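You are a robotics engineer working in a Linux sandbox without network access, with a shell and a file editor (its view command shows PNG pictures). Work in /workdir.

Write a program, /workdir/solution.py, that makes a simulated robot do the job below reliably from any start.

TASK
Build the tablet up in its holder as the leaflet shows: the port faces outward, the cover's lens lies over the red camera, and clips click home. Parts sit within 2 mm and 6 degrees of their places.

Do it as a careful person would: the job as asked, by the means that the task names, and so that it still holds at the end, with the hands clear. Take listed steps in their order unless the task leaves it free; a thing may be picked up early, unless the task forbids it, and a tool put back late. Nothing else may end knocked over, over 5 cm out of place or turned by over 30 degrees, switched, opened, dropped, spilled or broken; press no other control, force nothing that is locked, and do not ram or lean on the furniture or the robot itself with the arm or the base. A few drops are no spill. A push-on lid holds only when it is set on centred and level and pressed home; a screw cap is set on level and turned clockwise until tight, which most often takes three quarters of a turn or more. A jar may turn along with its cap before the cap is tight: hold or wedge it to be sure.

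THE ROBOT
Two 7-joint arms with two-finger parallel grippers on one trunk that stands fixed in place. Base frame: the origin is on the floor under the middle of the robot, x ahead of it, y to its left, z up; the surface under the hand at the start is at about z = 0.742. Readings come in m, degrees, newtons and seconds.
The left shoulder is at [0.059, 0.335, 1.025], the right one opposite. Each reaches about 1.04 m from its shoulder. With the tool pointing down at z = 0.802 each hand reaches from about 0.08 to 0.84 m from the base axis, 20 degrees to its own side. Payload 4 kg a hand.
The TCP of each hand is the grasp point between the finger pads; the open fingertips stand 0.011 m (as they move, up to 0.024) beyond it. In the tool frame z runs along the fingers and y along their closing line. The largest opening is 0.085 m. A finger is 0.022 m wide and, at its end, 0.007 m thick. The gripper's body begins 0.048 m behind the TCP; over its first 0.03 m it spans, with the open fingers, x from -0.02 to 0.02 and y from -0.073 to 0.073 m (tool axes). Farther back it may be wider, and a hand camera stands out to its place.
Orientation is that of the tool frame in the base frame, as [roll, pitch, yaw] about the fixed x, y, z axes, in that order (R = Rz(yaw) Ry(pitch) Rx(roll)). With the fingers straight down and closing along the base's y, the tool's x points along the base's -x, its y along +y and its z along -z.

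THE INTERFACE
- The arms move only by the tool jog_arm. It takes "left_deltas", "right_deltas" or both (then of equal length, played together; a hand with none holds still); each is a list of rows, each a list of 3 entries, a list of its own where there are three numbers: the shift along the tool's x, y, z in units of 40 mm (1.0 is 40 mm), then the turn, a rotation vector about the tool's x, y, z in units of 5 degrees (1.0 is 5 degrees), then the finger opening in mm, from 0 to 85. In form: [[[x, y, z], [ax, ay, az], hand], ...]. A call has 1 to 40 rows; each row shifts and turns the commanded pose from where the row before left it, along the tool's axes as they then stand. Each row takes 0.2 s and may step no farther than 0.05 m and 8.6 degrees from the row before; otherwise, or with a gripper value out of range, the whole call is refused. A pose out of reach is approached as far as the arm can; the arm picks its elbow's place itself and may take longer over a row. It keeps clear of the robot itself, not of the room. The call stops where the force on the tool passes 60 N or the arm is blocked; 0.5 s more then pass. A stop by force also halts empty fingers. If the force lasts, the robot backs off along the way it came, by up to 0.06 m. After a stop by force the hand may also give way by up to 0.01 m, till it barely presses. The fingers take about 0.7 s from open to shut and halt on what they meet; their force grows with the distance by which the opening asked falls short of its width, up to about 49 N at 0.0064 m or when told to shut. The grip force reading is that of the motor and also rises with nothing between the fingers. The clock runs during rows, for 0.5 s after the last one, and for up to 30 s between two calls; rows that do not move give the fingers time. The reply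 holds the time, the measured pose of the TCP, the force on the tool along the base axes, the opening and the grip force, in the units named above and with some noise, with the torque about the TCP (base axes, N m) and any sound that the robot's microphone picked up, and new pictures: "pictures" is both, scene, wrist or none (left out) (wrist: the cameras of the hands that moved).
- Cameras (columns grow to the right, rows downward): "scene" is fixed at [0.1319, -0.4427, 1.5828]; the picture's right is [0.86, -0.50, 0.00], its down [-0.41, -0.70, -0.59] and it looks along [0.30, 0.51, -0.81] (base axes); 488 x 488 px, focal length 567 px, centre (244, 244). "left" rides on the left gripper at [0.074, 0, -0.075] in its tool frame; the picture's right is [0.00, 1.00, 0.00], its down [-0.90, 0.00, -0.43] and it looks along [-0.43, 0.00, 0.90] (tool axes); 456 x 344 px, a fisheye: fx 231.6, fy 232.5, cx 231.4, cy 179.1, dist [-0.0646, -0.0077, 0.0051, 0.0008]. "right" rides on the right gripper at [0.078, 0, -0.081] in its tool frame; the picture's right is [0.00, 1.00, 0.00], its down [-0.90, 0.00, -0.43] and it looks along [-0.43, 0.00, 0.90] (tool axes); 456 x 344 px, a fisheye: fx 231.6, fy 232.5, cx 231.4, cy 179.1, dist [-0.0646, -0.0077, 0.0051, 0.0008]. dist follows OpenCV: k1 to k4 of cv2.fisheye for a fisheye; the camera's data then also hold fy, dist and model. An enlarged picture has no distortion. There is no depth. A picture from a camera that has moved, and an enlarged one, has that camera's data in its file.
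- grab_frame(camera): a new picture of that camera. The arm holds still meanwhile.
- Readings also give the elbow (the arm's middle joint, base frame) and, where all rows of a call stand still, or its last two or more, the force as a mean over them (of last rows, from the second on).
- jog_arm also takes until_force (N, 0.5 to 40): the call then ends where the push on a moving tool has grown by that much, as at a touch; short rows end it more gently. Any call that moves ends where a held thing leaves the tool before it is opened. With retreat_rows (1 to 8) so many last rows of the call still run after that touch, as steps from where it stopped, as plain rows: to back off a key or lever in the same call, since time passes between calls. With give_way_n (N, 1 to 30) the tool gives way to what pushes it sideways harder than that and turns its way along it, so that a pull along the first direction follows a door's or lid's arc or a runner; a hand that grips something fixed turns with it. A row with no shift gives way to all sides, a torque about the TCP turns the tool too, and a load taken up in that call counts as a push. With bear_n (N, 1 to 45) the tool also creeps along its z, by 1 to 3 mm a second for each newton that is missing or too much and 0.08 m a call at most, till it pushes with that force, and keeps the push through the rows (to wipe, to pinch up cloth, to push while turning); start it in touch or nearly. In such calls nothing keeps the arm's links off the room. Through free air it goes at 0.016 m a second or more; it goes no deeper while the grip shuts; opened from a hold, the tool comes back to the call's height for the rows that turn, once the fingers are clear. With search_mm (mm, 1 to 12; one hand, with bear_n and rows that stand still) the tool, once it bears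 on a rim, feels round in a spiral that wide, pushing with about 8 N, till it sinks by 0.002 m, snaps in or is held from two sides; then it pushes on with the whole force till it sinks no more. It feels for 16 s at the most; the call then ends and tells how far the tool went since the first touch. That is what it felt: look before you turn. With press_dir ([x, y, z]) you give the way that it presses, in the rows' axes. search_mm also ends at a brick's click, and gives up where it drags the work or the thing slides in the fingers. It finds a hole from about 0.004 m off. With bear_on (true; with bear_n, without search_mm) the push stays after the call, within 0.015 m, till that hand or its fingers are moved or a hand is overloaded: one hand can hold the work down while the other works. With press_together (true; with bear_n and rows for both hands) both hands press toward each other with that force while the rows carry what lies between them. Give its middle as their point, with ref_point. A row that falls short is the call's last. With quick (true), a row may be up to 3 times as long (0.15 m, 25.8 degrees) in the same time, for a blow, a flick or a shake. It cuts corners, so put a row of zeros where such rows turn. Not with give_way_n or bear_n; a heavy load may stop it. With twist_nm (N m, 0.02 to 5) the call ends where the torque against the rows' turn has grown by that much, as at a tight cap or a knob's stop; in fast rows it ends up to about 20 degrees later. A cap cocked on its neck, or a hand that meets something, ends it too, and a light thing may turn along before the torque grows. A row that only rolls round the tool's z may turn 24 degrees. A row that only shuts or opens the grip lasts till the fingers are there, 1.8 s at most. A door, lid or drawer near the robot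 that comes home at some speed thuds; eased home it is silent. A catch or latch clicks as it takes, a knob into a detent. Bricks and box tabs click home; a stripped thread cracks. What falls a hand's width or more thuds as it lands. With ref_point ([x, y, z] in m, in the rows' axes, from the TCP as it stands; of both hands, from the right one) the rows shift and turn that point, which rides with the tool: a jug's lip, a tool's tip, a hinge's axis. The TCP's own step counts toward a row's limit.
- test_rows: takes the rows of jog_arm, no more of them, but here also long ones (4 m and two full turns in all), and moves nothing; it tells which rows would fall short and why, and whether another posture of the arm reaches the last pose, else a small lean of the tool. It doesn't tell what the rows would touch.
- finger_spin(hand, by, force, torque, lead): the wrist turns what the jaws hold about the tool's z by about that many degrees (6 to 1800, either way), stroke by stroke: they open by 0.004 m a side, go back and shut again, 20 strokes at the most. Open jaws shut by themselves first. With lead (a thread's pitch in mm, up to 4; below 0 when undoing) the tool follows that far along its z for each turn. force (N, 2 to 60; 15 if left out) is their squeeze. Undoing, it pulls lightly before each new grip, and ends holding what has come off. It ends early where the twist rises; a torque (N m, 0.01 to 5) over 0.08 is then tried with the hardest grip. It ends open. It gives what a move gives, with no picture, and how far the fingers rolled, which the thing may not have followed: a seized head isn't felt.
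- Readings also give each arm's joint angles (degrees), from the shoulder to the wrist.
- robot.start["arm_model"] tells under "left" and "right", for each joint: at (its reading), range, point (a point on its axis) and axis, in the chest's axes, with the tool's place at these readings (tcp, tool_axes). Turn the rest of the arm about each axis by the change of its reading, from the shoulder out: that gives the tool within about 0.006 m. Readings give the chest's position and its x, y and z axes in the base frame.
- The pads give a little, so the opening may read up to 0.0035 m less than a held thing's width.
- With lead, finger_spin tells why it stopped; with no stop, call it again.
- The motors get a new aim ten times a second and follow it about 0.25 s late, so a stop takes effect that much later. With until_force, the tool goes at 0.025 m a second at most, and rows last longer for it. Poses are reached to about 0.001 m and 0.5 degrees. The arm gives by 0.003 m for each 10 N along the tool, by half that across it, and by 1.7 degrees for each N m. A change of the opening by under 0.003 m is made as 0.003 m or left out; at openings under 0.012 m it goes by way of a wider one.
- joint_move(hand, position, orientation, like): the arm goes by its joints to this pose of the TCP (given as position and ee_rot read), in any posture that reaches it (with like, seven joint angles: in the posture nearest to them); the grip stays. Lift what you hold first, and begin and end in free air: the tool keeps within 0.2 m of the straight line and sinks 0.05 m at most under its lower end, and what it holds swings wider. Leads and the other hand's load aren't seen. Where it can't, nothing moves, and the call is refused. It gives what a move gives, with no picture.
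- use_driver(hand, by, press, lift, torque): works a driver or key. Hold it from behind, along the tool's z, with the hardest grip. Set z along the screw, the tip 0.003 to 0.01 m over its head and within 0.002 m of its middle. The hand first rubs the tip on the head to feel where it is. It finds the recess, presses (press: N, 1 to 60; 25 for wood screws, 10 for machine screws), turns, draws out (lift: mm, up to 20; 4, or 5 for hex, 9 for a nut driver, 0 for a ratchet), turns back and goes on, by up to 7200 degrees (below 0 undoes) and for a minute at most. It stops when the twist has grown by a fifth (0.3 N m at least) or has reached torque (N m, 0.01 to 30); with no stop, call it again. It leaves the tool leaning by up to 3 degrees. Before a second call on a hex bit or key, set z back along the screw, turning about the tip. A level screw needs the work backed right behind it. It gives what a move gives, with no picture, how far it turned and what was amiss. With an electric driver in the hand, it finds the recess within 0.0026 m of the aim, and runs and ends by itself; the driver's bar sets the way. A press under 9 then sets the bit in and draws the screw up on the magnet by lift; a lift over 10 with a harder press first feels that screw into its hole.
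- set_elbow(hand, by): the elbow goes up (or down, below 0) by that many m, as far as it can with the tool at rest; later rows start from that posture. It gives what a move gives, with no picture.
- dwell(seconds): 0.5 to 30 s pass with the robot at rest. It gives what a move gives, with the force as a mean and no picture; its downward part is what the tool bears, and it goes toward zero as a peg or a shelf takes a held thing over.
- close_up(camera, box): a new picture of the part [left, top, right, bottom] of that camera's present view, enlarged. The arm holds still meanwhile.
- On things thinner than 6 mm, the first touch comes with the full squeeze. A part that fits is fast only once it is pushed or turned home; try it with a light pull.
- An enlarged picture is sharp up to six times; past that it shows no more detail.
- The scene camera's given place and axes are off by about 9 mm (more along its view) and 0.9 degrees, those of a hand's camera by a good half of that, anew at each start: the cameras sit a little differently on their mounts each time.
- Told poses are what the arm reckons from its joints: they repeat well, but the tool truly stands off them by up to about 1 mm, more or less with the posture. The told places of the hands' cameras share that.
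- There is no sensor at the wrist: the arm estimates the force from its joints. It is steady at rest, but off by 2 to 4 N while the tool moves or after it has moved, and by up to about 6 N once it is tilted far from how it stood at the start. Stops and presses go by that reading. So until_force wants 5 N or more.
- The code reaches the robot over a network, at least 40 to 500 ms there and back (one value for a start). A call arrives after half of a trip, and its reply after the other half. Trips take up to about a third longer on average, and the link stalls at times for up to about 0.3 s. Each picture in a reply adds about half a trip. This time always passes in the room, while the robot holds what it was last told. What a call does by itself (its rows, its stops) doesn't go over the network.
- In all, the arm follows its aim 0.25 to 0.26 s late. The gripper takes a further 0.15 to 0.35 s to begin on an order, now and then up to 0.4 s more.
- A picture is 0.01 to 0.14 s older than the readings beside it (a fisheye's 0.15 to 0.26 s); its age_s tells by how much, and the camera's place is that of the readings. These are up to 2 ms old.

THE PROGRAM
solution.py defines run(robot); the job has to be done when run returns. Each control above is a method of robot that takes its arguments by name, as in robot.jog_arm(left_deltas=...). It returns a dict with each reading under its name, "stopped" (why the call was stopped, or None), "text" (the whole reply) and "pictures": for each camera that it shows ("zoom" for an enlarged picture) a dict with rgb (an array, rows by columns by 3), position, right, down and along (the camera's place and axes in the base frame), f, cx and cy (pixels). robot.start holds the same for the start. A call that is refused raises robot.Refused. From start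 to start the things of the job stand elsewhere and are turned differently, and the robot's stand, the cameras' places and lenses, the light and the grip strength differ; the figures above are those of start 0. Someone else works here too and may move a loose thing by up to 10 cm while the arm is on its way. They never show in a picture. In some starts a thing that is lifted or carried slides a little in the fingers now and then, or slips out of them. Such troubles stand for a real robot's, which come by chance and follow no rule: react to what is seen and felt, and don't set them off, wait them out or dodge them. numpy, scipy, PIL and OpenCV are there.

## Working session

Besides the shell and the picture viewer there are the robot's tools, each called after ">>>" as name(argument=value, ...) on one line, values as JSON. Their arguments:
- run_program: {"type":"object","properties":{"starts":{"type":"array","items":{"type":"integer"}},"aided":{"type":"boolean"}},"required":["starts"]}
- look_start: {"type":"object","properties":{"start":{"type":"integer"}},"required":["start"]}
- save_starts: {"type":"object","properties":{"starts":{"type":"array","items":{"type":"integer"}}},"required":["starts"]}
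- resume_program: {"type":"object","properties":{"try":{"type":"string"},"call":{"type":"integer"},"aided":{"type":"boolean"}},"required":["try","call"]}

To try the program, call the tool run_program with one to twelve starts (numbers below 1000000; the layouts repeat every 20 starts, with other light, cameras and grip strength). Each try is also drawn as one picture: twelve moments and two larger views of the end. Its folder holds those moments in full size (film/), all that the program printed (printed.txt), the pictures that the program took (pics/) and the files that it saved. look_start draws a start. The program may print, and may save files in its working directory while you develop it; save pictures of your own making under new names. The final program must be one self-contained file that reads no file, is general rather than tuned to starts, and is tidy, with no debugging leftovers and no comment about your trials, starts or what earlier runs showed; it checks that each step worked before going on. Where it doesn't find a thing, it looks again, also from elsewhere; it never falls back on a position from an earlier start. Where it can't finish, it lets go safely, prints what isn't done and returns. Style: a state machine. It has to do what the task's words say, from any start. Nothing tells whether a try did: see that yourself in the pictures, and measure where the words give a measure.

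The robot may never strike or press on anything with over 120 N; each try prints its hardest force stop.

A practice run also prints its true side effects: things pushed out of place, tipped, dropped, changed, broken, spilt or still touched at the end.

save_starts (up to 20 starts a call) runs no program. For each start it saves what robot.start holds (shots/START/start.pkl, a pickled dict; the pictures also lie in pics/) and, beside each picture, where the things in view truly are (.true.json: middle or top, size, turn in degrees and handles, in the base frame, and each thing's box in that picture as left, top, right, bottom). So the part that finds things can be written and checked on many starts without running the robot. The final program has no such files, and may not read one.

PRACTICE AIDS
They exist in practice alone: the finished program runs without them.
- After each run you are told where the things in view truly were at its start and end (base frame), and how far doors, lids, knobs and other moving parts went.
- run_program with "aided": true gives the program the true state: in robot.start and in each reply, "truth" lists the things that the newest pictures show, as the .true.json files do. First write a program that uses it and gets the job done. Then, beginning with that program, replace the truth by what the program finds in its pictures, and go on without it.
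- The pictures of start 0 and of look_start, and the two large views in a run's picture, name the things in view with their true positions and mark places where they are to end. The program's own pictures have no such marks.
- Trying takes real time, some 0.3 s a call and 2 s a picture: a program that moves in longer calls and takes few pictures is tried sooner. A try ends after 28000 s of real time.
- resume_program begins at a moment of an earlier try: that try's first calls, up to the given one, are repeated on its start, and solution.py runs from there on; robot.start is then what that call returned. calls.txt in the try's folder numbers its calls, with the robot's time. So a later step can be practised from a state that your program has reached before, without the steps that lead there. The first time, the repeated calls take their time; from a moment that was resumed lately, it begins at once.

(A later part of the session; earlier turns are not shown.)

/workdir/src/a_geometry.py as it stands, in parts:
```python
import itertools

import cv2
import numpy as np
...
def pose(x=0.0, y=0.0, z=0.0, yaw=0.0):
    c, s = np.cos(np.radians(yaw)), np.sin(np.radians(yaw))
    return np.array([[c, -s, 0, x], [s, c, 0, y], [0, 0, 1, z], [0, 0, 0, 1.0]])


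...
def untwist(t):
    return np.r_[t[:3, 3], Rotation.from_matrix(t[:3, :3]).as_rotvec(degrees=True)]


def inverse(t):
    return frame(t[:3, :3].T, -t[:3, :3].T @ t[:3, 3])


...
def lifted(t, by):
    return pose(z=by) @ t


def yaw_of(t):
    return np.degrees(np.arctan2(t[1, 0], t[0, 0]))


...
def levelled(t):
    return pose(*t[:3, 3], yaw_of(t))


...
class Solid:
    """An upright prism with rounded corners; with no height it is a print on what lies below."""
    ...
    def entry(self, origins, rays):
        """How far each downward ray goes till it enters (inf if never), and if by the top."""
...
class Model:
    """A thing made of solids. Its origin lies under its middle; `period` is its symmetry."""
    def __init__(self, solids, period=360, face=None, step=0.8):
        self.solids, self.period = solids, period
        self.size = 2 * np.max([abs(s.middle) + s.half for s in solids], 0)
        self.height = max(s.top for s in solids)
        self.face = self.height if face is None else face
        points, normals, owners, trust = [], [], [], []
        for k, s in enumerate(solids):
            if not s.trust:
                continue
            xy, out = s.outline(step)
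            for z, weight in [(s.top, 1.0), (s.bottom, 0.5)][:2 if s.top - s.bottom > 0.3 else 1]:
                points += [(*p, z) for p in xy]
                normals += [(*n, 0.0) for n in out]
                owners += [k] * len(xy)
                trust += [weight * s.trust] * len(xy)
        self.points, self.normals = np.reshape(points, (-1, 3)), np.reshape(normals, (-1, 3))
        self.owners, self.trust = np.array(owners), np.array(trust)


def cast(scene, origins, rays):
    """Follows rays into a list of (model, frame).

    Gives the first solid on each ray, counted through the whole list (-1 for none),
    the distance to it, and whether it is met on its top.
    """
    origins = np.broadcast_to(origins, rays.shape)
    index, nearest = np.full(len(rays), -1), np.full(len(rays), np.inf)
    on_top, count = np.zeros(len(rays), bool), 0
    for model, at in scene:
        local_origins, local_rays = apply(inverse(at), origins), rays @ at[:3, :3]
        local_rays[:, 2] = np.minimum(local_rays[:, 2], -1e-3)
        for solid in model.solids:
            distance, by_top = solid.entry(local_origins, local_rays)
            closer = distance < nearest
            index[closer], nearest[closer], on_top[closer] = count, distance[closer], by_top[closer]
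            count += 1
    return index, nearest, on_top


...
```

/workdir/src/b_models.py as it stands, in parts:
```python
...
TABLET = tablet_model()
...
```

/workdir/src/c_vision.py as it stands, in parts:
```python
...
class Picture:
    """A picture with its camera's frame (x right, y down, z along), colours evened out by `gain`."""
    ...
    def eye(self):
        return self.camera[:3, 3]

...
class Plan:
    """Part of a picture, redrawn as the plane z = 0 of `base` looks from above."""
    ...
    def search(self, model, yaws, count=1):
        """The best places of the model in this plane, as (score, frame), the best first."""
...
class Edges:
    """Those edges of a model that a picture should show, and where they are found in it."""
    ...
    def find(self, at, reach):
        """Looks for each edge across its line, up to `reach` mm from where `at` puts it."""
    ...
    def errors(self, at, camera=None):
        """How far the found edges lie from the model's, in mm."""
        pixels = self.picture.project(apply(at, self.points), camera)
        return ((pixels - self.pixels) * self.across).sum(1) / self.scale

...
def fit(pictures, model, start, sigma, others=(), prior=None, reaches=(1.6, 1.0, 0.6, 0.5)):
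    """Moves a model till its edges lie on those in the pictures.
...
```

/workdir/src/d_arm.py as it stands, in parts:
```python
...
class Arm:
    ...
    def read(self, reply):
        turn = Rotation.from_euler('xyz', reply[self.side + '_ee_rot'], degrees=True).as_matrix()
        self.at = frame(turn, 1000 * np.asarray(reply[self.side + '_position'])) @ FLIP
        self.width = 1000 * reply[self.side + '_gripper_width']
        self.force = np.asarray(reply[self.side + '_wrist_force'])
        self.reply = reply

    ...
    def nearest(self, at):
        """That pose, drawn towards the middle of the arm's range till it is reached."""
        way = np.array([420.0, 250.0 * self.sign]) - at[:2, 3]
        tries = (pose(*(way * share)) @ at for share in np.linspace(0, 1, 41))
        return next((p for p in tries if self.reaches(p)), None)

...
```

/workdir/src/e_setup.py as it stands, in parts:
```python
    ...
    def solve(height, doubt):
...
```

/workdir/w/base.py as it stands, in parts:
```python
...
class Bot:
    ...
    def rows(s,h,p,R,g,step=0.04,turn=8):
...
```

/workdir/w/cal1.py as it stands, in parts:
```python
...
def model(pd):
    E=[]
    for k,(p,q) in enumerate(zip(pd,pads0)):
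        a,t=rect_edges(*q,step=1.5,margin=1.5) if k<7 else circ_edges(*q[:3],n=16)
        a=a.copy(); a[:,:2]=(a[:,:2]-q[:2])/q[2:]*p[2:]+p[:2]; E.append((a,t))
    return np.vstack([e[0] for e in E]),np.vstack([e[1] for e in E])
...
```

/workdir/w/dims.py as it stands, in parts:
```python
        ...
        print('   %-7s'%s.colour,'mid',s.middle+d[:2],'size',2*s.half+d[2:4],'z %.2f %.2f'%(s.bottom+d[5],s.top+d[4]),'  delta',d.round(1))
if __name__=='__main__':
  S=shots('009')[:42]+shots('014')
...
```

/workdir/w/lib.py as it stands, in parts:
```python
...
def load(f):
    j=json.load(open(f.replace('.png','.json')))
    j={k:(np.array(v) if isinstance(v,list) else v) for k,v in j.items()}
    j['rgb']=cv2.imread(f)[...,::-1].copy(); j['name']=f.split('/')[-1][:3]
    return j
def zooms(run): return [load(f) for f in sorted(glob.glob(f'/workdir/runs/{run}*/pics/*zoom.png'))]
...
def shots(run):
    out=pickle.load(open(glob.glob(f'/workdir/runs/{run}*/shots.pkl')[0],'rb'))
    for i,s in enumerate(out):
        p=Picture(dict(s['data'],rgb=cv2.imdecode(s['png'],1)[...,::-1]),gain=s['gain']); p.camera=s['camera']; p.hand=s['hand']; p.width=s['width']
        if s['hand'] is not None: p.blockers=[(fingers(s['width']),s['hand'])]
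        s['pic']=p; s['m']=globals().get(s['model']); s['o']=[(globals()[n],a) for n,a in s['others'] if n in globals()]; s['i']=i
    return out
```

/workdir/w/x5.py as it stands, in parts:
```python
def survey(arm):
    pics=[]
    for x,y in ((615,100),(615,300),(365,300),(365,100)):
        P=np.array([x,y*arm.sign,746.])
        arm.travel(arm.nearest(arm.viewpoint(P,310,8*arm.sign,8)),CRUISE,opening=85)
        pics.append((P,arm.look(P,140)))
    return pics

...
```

View /workdir/w/a.png

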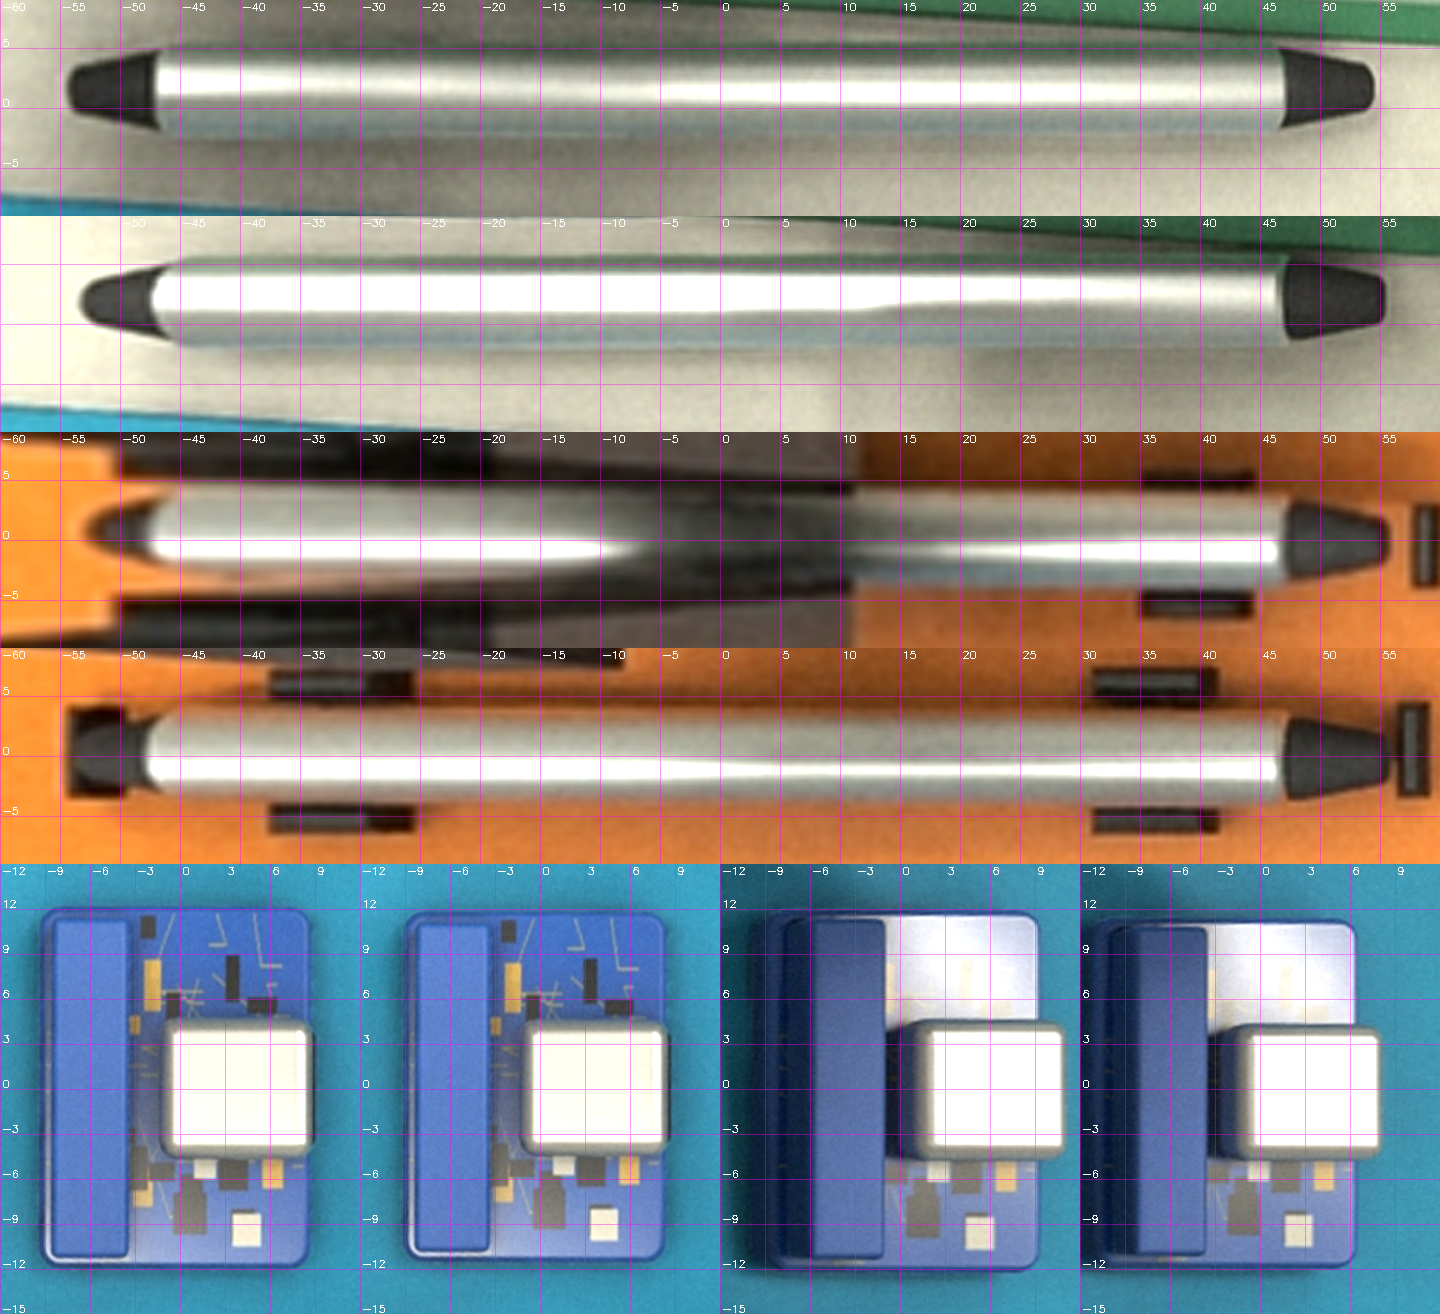

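```bash
cd /workdir/w; cat > t2.py <<'EOF'
from lib import *
def lin(model,views):
    n=len(model.solids); mid=np.array([s.middle for s in model.solids]); tops=np.array([s.top for s in model.solids]); rows=[]
    for p,at,o in views:
        e=Edges(p,model,at,o); e.find(at,0.9)
        key={tuple(q.round(5))+tuple(nn.round(3)):k for q,nn,k in zip(model.points,model.normals,model.owners)}
        own=np.array([key[tuple(q.round(5))+tuple(nn.round(3))] for q,nn in zip(e.points,e.normals)])
        er=e.errors(at); pts=e.points.copy(); J=[]
        for d in np.eye(3): e.points=pts+0.1*d; J.append((e.errors(at)-er)/0.1)
        J=np.array(J).T; top=abs(pts[:,2]-tops[own])<1e-6
        rows.append(np.c_[own,er,e.weight/e.trust,J[:,:2],J[:,:2]*e.normals[:,:2]/2,J[:,2]*top,J[:,2]*~top])
    R=np.vstack(rows); out={}
    for k,s in enumerate(model.solids):
        r=R[R[:,0]==k]
        if len(r)<20: continue
        w=r[:,2].copy(); x=np.zeros(6)
        for it in range(8):
            W=w/(1+((r[:,1]+r[:,3:]@x)/0.25)**2); x=np.linalg.solve(r[:,3:].T*W@r[:,3:]+np.eye(6)*0.5,-r[:,3:].T*W@r[:,1])
        out[k]=x
    return out
if __name__=='__main__':
  V=[]
  for run in ('009','007'):
    S=pickle.load(open(glob.glob(f'../runs/{run}*/survey.pkl')[0],'rb')); Z=zooms(run)
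    for h,ds in (('left',Z[1:7]),('right',Z[12:18])):
        for d in ds:
            p=Picture(d,S[h]['mount'],S[h]['gain']); at,q=fit([p],TABLET,S[h]['tablet'],(3,3,.01,.01,.01,2)); V.append((p,at,[]))
    break
  for s in shots('009'):
    if s['tag']=='tablet' and s['i']<42: V.append((s['pic'],s['at'],s['o']))
  for k,d in lin(TABLET,V).items():
    s=TABLET.solids[k]; print(k,'%-7s'%s.colour,s.middle+d[:2],2*s.half+d[2:4],'z %.1f %.1f'%(s.bottom+d[5],s.top+d[4]),' d',d[:2].round(1))
EOF
python3 t2.py
```

```text
0 cream   [0.1  0.08] [223.57 143.7 ] z -7.3 -2.6  d [0.1 0.1]
2 pale green [-0.08 39.05] [107.87  29.84] z 0.0 0.0  d [-0.1  0.1]
3 black   [-100.23   -0.07] [  4.74 126.  ] z -3.9 1.9  d [-0.1 -0.1]
4 black   [100.16   0.24] [  4.67 125.61] z -3.9 2.4  d [0.  0.2]
5 black   [  0.   -60.43] [205.     4.25] z -1.3 1.6  d [ 0.  -0.3]
6 black   [-0.   60.17] [205.     4.71] z -3.9 2.2  d [-0.  0.]
7 black   [-81.17 -30.09] [17.26 31.51] z 0.0 0.2  d [-0.2 -0.1]
8 black   [-93.4 -30. ] [ 2.02 40.4 ] z 0.4 1.1  d [-0.1 -0. ]
9 black   [-68.83 -30.  ] [ 2.29 40.4 ] z 0.1 0.5  d [-0.1  0. ]
10 black   [-81.   -49.33] [26.4   2.31] z 0.8 1.1  d [-0. -0.]
11 black   [-81.   -10.61] [26.4   2.32] z 0.5 0.8  d [-0.   0.1]
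12 black   [ 80.95 -30.06] [17.44 31.6 ] z 0.0 0.4  d [-0.1 -0.1]
13 black   [ 68.63 -30.  ] [ 2.12 40.4 ] z 0.3 1.2  d [-0.1 -0. ]
14 black   [ 93.18 -30.  ] [ 2.14 40.4 ] z 1.0 1.7  d [-0.1  0. ]
15 black   [ 81.   -49.35] [26.4   2.16] z 0.6 1.2  d [-0. -0.]
16 black   [ 81.   -10.66] [26.4   2.39] z 0.6 0.8  d [0. 0.]
17 red     [-78.16  42.12] [10.16 10.05] z 0.0 0.2  d [-0.2  0.1]
18 black   [-86.8  42. ] [ 1.97 19.4 ] z 0.1 1.7  d [-0. -0.]
19 black   [-69.18  42.  ] [ 2.19 19.4 ] z 0.0 1.4  d [ 0. -0.]
20 black   [-78.    33.05] [19.4   2.71] z 0.8 1.2  d [-0.  -0.2]
21 black   [-78.    50.85] [19.4   2.57] z 0.5 1.4  d [0. 0.]
22 white   [-82.91  10.1 ] [ 8.99 25.19] z 0.0 0.1  d [0.1 0.1]
23 black   [-90.35  10.  ] [ 2.08 32.4 ] z -0.9 1.4  d [-0.  0.]
24 black   [-75.68  10.  ] [ 2.  32.4] z -0.1 2.4  d [0. 0.]
25 black   [-83.   -5.2] [16.4   2.98] z 1.0 1.2  d [0.  0.1]
26 black   [-83.    25.16] [16.4   2.91] z 0.6 1.1  d [-0.  -0.1]
27 purple  [64.6  45.13] [6.27 6.19] z 0.0 0.2  d [0.1 0.1]
28 black   [57.66 45.  ] [ 2.22 15.4 ] z 0.1 1.6  d [-0.  0.]
29 black   [71.23 45.  ] [ 1.96 15.4 ] z 0.4 1.5  d [-0.1 -0. ]
30 black   [64.5  38.17] [15.4   2.64] z 0.5 1.3  d [-0. -0.]
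31 black   [64.5  51.85] [15.4   2.52] z 0.5 1.5  d [-0.  0.]
32 blue    [85.07 33.19] [13.3  18.94] z 0.0 0.2  d [0.1 0.2]
33 black   [74.67 33.  ] [ 2.02 28.4 ] z 0.0 1.4  d [-0.  0.]
34 black   [95.27 33.  ] [ 1.97 28.4 ] z 0.5 1.0  d [-0.  0.]
35 black   [85.   19.72] [22.4   2.54] z 0.4 1.0  d [-0.  0.]
36 black   [85.   46.38] [22.4   2.55] z 0.4 1.4  d [-0.   0.1]
37 gold    [81.01  4.99] [8.93 8.94] z 0.0 0.2  d [ 0. -0.]
38 black   [73.19  5.  ] [ 2.18 17.4 ] z 0.2 1.7  d [-0.  0.]
39 black   [88.79  5.  ] [ 2.08 17.4 ] z 0.1 1.6  d [-0.  0.]
40 black   [81.   -2.69] [17.4   2.77] z 0.7 0.6  d [0.  0.1]
41 black   [81.   12.82] [17.4   2.58] z 0.4 1.1  d [0. 0.]
42 black   [-58.39 -51.3 ] [ 2.22 11.8 ] z 0.3 1.4  d [-0.1 -0. ]
43 black   [-53.3  -56.18] [11.8   1.81] z 0.9 1.0  d [-0.   0.1]
44 black   [  7.59 -51.3 ] [ 2.3 11.8] z -0.0 1.5  d [-0.1 -0. ]
45 black   [ 12.7  -56.18] [11.8   1.69] z 0.7 1.3  d [0.  0.1]
50 black   [-58.36  15.3 ] [ 2.34 11.8 ] z 0.0 1.4  d [-0.1 -0. ]
51 black   [-53.3  20.3] [11.8   2.86] z 0.8 1.1  d [ 0. -0.]
52 black   [ 7.64 15.3 ] [ 2.47 11.8 ] z -0.1 1.8  d [-0.1  0. ]
53 black   [12.7  20.29] [11.8  2.6] z 0.7 1.3  d [ 0. -0.]
58 black   [ -7.65 -51.3 ] [ 2.33 11.8 ] z 0.1 1.5  d [0. 0.]
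59 black   [-12.7  -56.14] [11.8  1.7] z 1.0 1.3  d [-0.   0.2]
60 black   [ 58.37 -51.3 ] [ 2.29 11.8 ] z 0.3 1.4  d [0.1 0. ]
61 black   [ 53.3  -56.19] [11.8   1.81] z 0.7 1.2  d [0.  0.1]
66 black   [-7.65 15.3 ] [ 2.52 11.8 ] z -0.0 1.6  d [0. 0.]
67 black   [-12.7   20.32] [11.8   2.69] z 0.6 1.2  d [-0.  0.]
68 black   [58.42 15.3 ] [ 2.54 11.8 ] z 0.2 1.2  d [0.1 0. ]
69 black   [53.3  20.33] [11.8   2.54] z 0.7 1.3  d [-0.  0.]
```

```bash
cd /workdir; cat > src/b_models.py <<'EOF'


# ------------------------------------------------------------------- the kit

COLOURS = {
    'black': (52, 51, 51), 'floor': (135, 135, 135), 'cream': (170, 165, 155),
    'white': (192, 187, 177), 'steel': (158, 155, 152), 'gold': (180, 145, 76),
    'red': (154, 55, 51), 'purple': (89, 61, 116), 'blue': (47, 76, 133),
    'navy': (10, 14, 33), 'teal': (48, 130, 127), 'yellow': (196, 165, 51),
    'orange': (198, 112, 48), 'amber': (160, 108, 48), 'green': (52, 92, 60),
    'pale green': (107, 132, 112), 'finger': (30, 30, 30),
}
METALS = ('steel', 'gold')


def fence(colour, x, y, w, h, bottom, top, wall):
    """Four bars round an opening of w by h."""
    dx, dy = (w + wall) / 2, (h + wall) / 2
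    return ([Solid(colour, x + s * dx, y, wall, h + 2 * wall, bottom, top, trust=0.5) for s in (-1, 1)]
            + [Solid(colour, x, y + s * dy, w + 2 * wall, wall, bottom, top, trust=0.5) for s in (-1, 1)])


def tablet_model():
    """The frame in its holder; the origin is on the frame's floor, the main board's side is +y."""
    pockets = [('black', -81, -30, 22, 36, 4.6), ('black', 81, -30, 22, 36, 4.6), ('red', -78, 42, 15, 15, 4.9),
               ('white', -83, 10, 12, 28, 2.9), ('purple', 64.5, 45, 11, 11, 4.8), ('blue', 85, 33, 18, 24, 4.9),
               ('gold', 81, 5, 13, 13, 4)]
    solids = [Solid('cream', 0, 0, 223.5, 143.5, -12, -3, 5, trust=0.2),
              Solid('floor', 0, 0, 200, 120, -3, 0, trust=0),
              Solid('pale green', 0, 39, 108, 30, 0, radius=1.5)]
    solids += fence('black', 0, 0, 195.6, 115.6, -2.9, 2.4, 4.7)
    for colour, x, y, w, h, inset in pockets:
        solids.append(Solid(colour, x, y, w - inset, h - inset, 0, radius=4.4 if colour == 'gold' else 0.8))
        solids += fence('black', x, y, w + 0.5, h + 0.5, 0, 1.4, 2.1)
    for sx, sy in itertools.product((-1, 1), repeat=2):
        for x in (-33, 33):
            solids.append(Solid('black', x + sx * 25.35, -18 + sy * 33.3, 2.2, 12, 0, 1.4, trust=0.5))
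            solids.append(Solid('black', x + sx * 20.3, -18 + sy * 38.3, 12, 2.2, 0, 1.4, trust=0.5))
        solids.append(Solid('black', sx * 98.5, sy * 54, 2.5, 5, 0, 6.5, trust=0))
        solids.append(Solid('black', sx * 94, sy * 58.5, 5, 2.5, 0, 6.5, trust=0))
        solids.append(Solid('cream', sx * 106.5, sy * 53.5, 6, 31, -3, 1, trust=0))
        solids.append(Solid('cream', sx * 90, sy * 66.5, 26, 6, -3, 1, trust=0))
    solids += [Solid('gold', x, 47, 3, 3, 0, 6, 1.5, trust=0) for x in (-50, 50)]
    return Model(solids, face=0.5, step=1.5)


def camera_model(colour, side, height, lens, glass):
    return Model([Solid(colour, 0, 0, side, side, 0, height - 2.1, 1.5),
                  Solid('black', 0, 0, lens, lens, height - 1.6, height - 0.6, lens / 2),
                  Solid('navy', 0, 0, glass, glass, height - 0.1, radius=glass / 2, trust=0.2)], 90, step=0.5)


def module_model(colour, top):
    return Model([Solid(colour, 0, 0, 18.1, 13.1, 0, 4.1, 1), Solid(top, 0, 0, 10, 6, 4.6)], 180, step=0.6)


def board_model():
    solids = [Solid('green', 0, 0, 110, 30, 0, 1.7, 1.5), Solid('black', 0, 3, 26, 13, 2, 3.7, trust=0.3)]
    for side, colour in ((-1, 'yellow'), (1, 'teal')):
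        solids += fence(colour, side * 31, 5.5, 19, 14, 2, 3.4, 1.2)
        solids.append(Solid('gold', side * 33, -11, 12, 4, 2.1, trust=0.5))
    return Model(solids, face=2, step=1.0)


def cover_model():
    solids = [Solid('orange', 0, 0, 204.8, 124.6, 0, 7.8, 7), Solid('black', 0, 0, 120, 28, 9, 20.5, 9, trust=0.5),
              Solid('black', -78, 42, 22, 22, 9, 9.6, 4)]
    for side in (-1, 1):
        solids += [Solid('black', side * 35, y, 10, 2.4, 9, 13.7, trust=0.5) for y in (-36.3, -47.7)]
        solids.append(Solid('black', side * 56.5, -42, 2.2, 9, 9, 13, trust=0.3))
    return Model(solids, face=10, step=1.5)


def pen_model():
    """Flat slices through the pen's axis and along its crest."""
    solids = [Solid('steel', 0, 0, 93.6, 7.4, 3.8, trust=0.15), Solid('steel', 0, 0, 93.6, 3.5, 7)]
    for side in (-1, 1):
        solids += [Solid('black', side * x, 0, 2.6, w, 3.8) for x, w in ((48.1, 6.2), (50.7, 5.3), (53.3, 4.3))]
        solids.append(Solid('black', side * 48.3, 0, 3, 3.5, 6.9))
    return Model(solids, 180, face=5, step=0.6)


TABLET, BOARD, COVER, PEN = tablet_model(), board_model(), cover_model(), pen_model()
SPEAKER = Model([Solid('black', 0, 0, 22, 36, 0, 6.4, 3), Solid('steel', 0, 0, 14, 22, 6.9, radius=3.3),
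                 Solid('black', 0, 0, 9, 17, 6.95, radius=3)], 180)
ANTENNA = Model([Solid('white', 0, 0, 12.2, 28.2, 0, 5.4, 2)]
                + [Solid('gold', 0, y, 7, 1.6, 5.9, trust=0.5) for y in (-9, -3, 3, 9)], 180, step=0.6)
MOTOR = Model([Solid('gold', 0, 0, 12.7, 12.7, 0, 5.5, 6.35), Solid('steel', 0, 0, 7.2, 7.2, 6, radius=3.6)],
              15, step=0.5)
PORT = Model([Solid('blue', 0, 0, 18, 24, 0, 1.5, 1), Solid('blue', -6, 0, 5, 22.6, 1.5, 5.8),
              Solid('steel', 4.1, 0, 9.6, 9, 1.5, 4.5, trust=0.6)], face=3, step=0.6)
LARGE_CAMERA, SMALL_CAMERA = camera_model('red', 15, 8, 11.4, 7.4), camera_model('purple', 11, 7, 8.4, 5.4)
MODEM, READER = module_model('teal', 'black'), module_model('yellow', 'steel')
SHIELD = Model([Solid('steel', 0, 0, 29.8, 16.9, 0, 4, 1)], 180)
BATTERY = Model([Solid('black', 0, -4, 48, 66, 0, 5.2, 2), Solid('amber', 0, 33.1, 48, 8.2, 0, 1.7),
                 Solid('gold', 0, 33, 12, 4, 2.1, trust=0.3), Solid('white', 0, -29.3, 44, 9, 5.9)], step=1.2)
BRIDGE = Model([Solid('orange', 0, 0, 14.1, 17.1, 0, 3.4, 1)]
               + [Solid('steel', 0, y, 10, 4.5, 4) for y in (-5, 5)], 180, step=0.6)


@dataclass(eq=False)
class Part:
    """A step of the leaflet: what goes where, and how it is handled."""

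    name: str
    model: Model
    place: tuple              # x, y and z of its underside in the tablet
    widths: tuple             # across x and across y; None where it is not gripped that way
    rim: float                # height of the gripped faces
    top: float                # height at which it is pressed
    host: Model = TABLET      # what it is lined up with
    clip: bool = False
    drop: float = 0.8         # how far it may fall into its place
    lowest: float = -1.2      # the fingertips stay above this height on it

    @property
    def slot(self):
        return pose(*self.place)


PARTS = [
    Part('left speaker', SPEAKER, (-81, -30, 0), (22, 36), 7, 7),
    Part('right speaker', SPEAKER, (81, -30, 0), (22, 36), 7, 7),
    Part('large camera', LARGE_CAMERA, (-78, 42, 0), (15, 15), 6.4, 8),
    Part('antenna', ANTENNA, (-83, 10, 0), (12, 28), 6, 6),
    Part('small camera', SMALL_CAMERA, (64.5, 45, 0), (11, 11), 5.4, 7),
    Part('port board', PORT, (85, 33, 0), (None, 23), 6, 6, lowest=2.2),
    Part('vibration motor', MOTOR, (81, 5, 0), (12.6, 12.6), 6, 6),
    Part('main board', BOARD, (0, 39, 0), (None, 30), 2, 4, drop=4.5),
    Part('modem', MODEM, (31, 44.5, 2), (18, 13), 4.5, 4.8, BOARD, clip=True),
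    Part('card reader', READER, (-31, 44.5, 2), (18, 13), 4.5, 4.8, BOARD, clip=True),
    Part('shield can', SHIELD, (0, 42, 2), (30, 17), 4.5, 4.6, BOARD, clip=True),
    Part('left battery', BATTERY, (-33, -18, 0), (48, None), 6, 6),
    Part('right battery', BATTERY, (33, -18, 0), (48, None), 6, 6),
    Part('left bridge', BRIDGE, (-33, 21.5, 2.4), (14, 17), 4, 4.3, BOARD, clip=True),
    Part('right bridge', BRIDGE, (33, 21.5, 2.4), (14, 17), 4, 4.3, BOARD, clip=True),
    Part('cover', COVER, (0, 0, 3), (None, 28), 22, 22, clip=True, lowest=11.5),
    Part('pen', PEN, (0, -42, 12.2), (None, 7.6), 4.6, 7.6, COVER, clip=True),
]
EOF
python3 - <<'EOF'
s=open('/workdir/src/a_geometry.py').read()
s=s.replace("import itertools\n","import itertools\nfrom dataclasses import dataclass\n")
s=s.replace('''        self.face = self.height if face is None else face
''','''        self.face = self.height if face is None else face
        self.radius = np.linalg.norm(self.size) / 2
        self.box = Solid('', 0, 0, *self.size, min(s.bottom for s in solids), self.height)
''')
s=s.replace('''        for solid in model.solids:
            distance, by_top = solid.entry(local_origins, local_rays)
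            closer = distance < nearest
            index[closer], nearest[closer], on_top[closer] = count, distance[closer], by_top[closer]
            count += 1
''','''        near = np.flatnonzero(model.box.entry(local_origins, local_rays)[0] < np.inf)
        local_origins, local_rays = local_origins[near], local_rays[near]
        for number, solid in enumerate(model.solids if len(near) else (), count):
            distance, by_top = solid.entry(local_origins, local_rays)
            closer = distance < nearest[near]
            hit = near[closer]
            index[hit], nearest[hit], on_top[hit] = number, distance[closer], by_top[closer]
        count += len(model.solids)
''')
open('/workdir/src/a_geometry.py','w').write(s)
EOF
cd w; cat > t3.py <<'EOF'
from lib import *
S=shots('009')[:42]+shots('014')
for k,s in enumerate(S):
    if s['tag'].endswith('top'):
        m=s['m']; a=s['at']; z={'PORT':742,'SHIELD':742,'COVER':742,'PEN':740}.get(s['model'],min((742,740,749),key=lambda z:abs(z-a[2,3])))
        a=pose(*a[:2,3],z,yaw_of(a)); t=time.time()
        sc,a=Plan(s['pic'],lifted(a,m.face),m.radius+10,min(4,120/m.size.max())).search(m,np.arange(-6,7,3))[0]
        a1,q1=fit([s['pic']],m,a,(3,3,1,1,1,5))
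        a2,q2=fit([s['pic'],S[k+1]['pic']],m,a1,(3,3,3,3,3,5))
        print('%-20s'%s['tag'],'%.2f %.2f %.2f'%(sc,q1,q2),'z1 %.2f z2 %.2f'%(a1[2,3]-z,a2[2,3]-z),'tilt',untwist(inverse(levelled(a2))@a2)[3:5],'%.2f'%(time.time()-t),end=' | ')
        for j in (2,4,5):
            r=S[k+j]; b,q=fit([r['pic']],m,r['at'],(1,1,.1,1,1,2),others=r['o']); print(r['tag'],'%.2f'%q,end=' ')
        r=S[k+3]; b,q=fit([r['pic']],TABLET,r['at'],(1,1,.1,.05,.05,.2),others=r['o']); print('tab %.2f'%q)
EOF
python3 t3.py
```

```text
left speaker top     0.88 1.00 0.53 z1 0.31 z2 0.32 tilt [-0.07 -0.42] 0.17 | held 0.89 set 0.90 pressed 0.98 tab 0.58
right speaker top    0.88 1.00 0.95 z1 0.20 z2 -0.16 tilt [ 0.44 -0.15] 0.15 | held 0.87 set 0.82 pressed 0.91 tab 0.64
large camera top     0.81 1.00 0.95 z1 0.43 z2 0.18 tilt [-1.58  0.37] 0.13 | held 0.92 set 0.90 pressed 0.94 tab 0.78
antenna top          0.68 0.99 0.92 z1 0.35 z2 0.24 tilt [0.95 2.92] 0.16 | held 0.82 set 0.97 pressed 1.00 tab 0.78
small camera top     0.79 1.00 0.96 z1 0.23 z2 0.52 tilt [-0.68  0.66] 0.10 | held 0.44 set 0.91 pressed 0.95 tab 0.66
port board top       0.56 0.88 0.73 z1 -2.01 z2 -0.52 tilt [ 1.47 -4.69] 0.16 | held 0.56 set 0.70 pressed 0.76 tab 0.80
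vibration motor top  0.83 0.92 0.83 z1 -0.18 z2 0.23 tilt [-0.76 -0.03] 0.11 | held 0.96 set 0.96 pressed 0.94 tab 0.82
main board top       0.54 0.81 0.82 z1 0.49 z2 0.57 tilt [ 0.15 -0.55] 0.20 | held 0.47 set 0.80 pressed 0.71 tab 0.71
modem top            0.83 1.00 0.95 z1 -0.40 z2 0.51 tilt [-0.06  1.05] 0.10 | held 1.00 set 0.87 pressed 1.00 tab 0.76
card reader top      0.86 1.00 1.00 z1 0.11 z2 0.40 tilt [-0.45 -0.08] 0.10 | held 0.94 set 0.98 pressed 1.00 tab 0.71
shield can top       0.90 0.99 0.90 z1 -1.60 z2 -0.68 tilt [-2.45 -1.08] 0.13 | held 0.89 set 0.85 pressed 1.00 tab 0.67
left battery top     0.73 0.98 0.98 z1 0.01 z2 0.29 tilt [-0.18 -0.03] 0.16 | held 0.79 set 0.93 pressed 0.92 tab 0.71
right battery top    0.78 0.96 0.97 z1 -0.10 z2 0.09 tilt [-0.36 -0.19] 0.17 | held 0.84 set 0.92 pressed 0.94 tab 0.71
left bridge top      0.79 1.00 1.00 z1 0.51 z2 0.88 tilt [0.27 0.23] 0.11 | held 0.96 set 0.92 pressed 0.97 tab 0.78
right bridge top     0.81 1.00 1.00 z1 0.70 z2 0.93 tilt [-0.27  0.14] 0.10 | held 1.00 set 0.92 pressed 0.97 tab 0.92
cover top            0.82 0.98 0.96 z1 -0.83 z2 -0.56 tilt [ 0.14 -0.08] 0.20 | held 0.88 set 0.62 pressed 0.70 tab 1.00
pen top              0.67 0.56 0.52 z1 1.13 z2 0.93 tilt [-0.11  0.42] 0.13 | held 0.66 set 0.57 pressed 0.32 tab 0.95
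```

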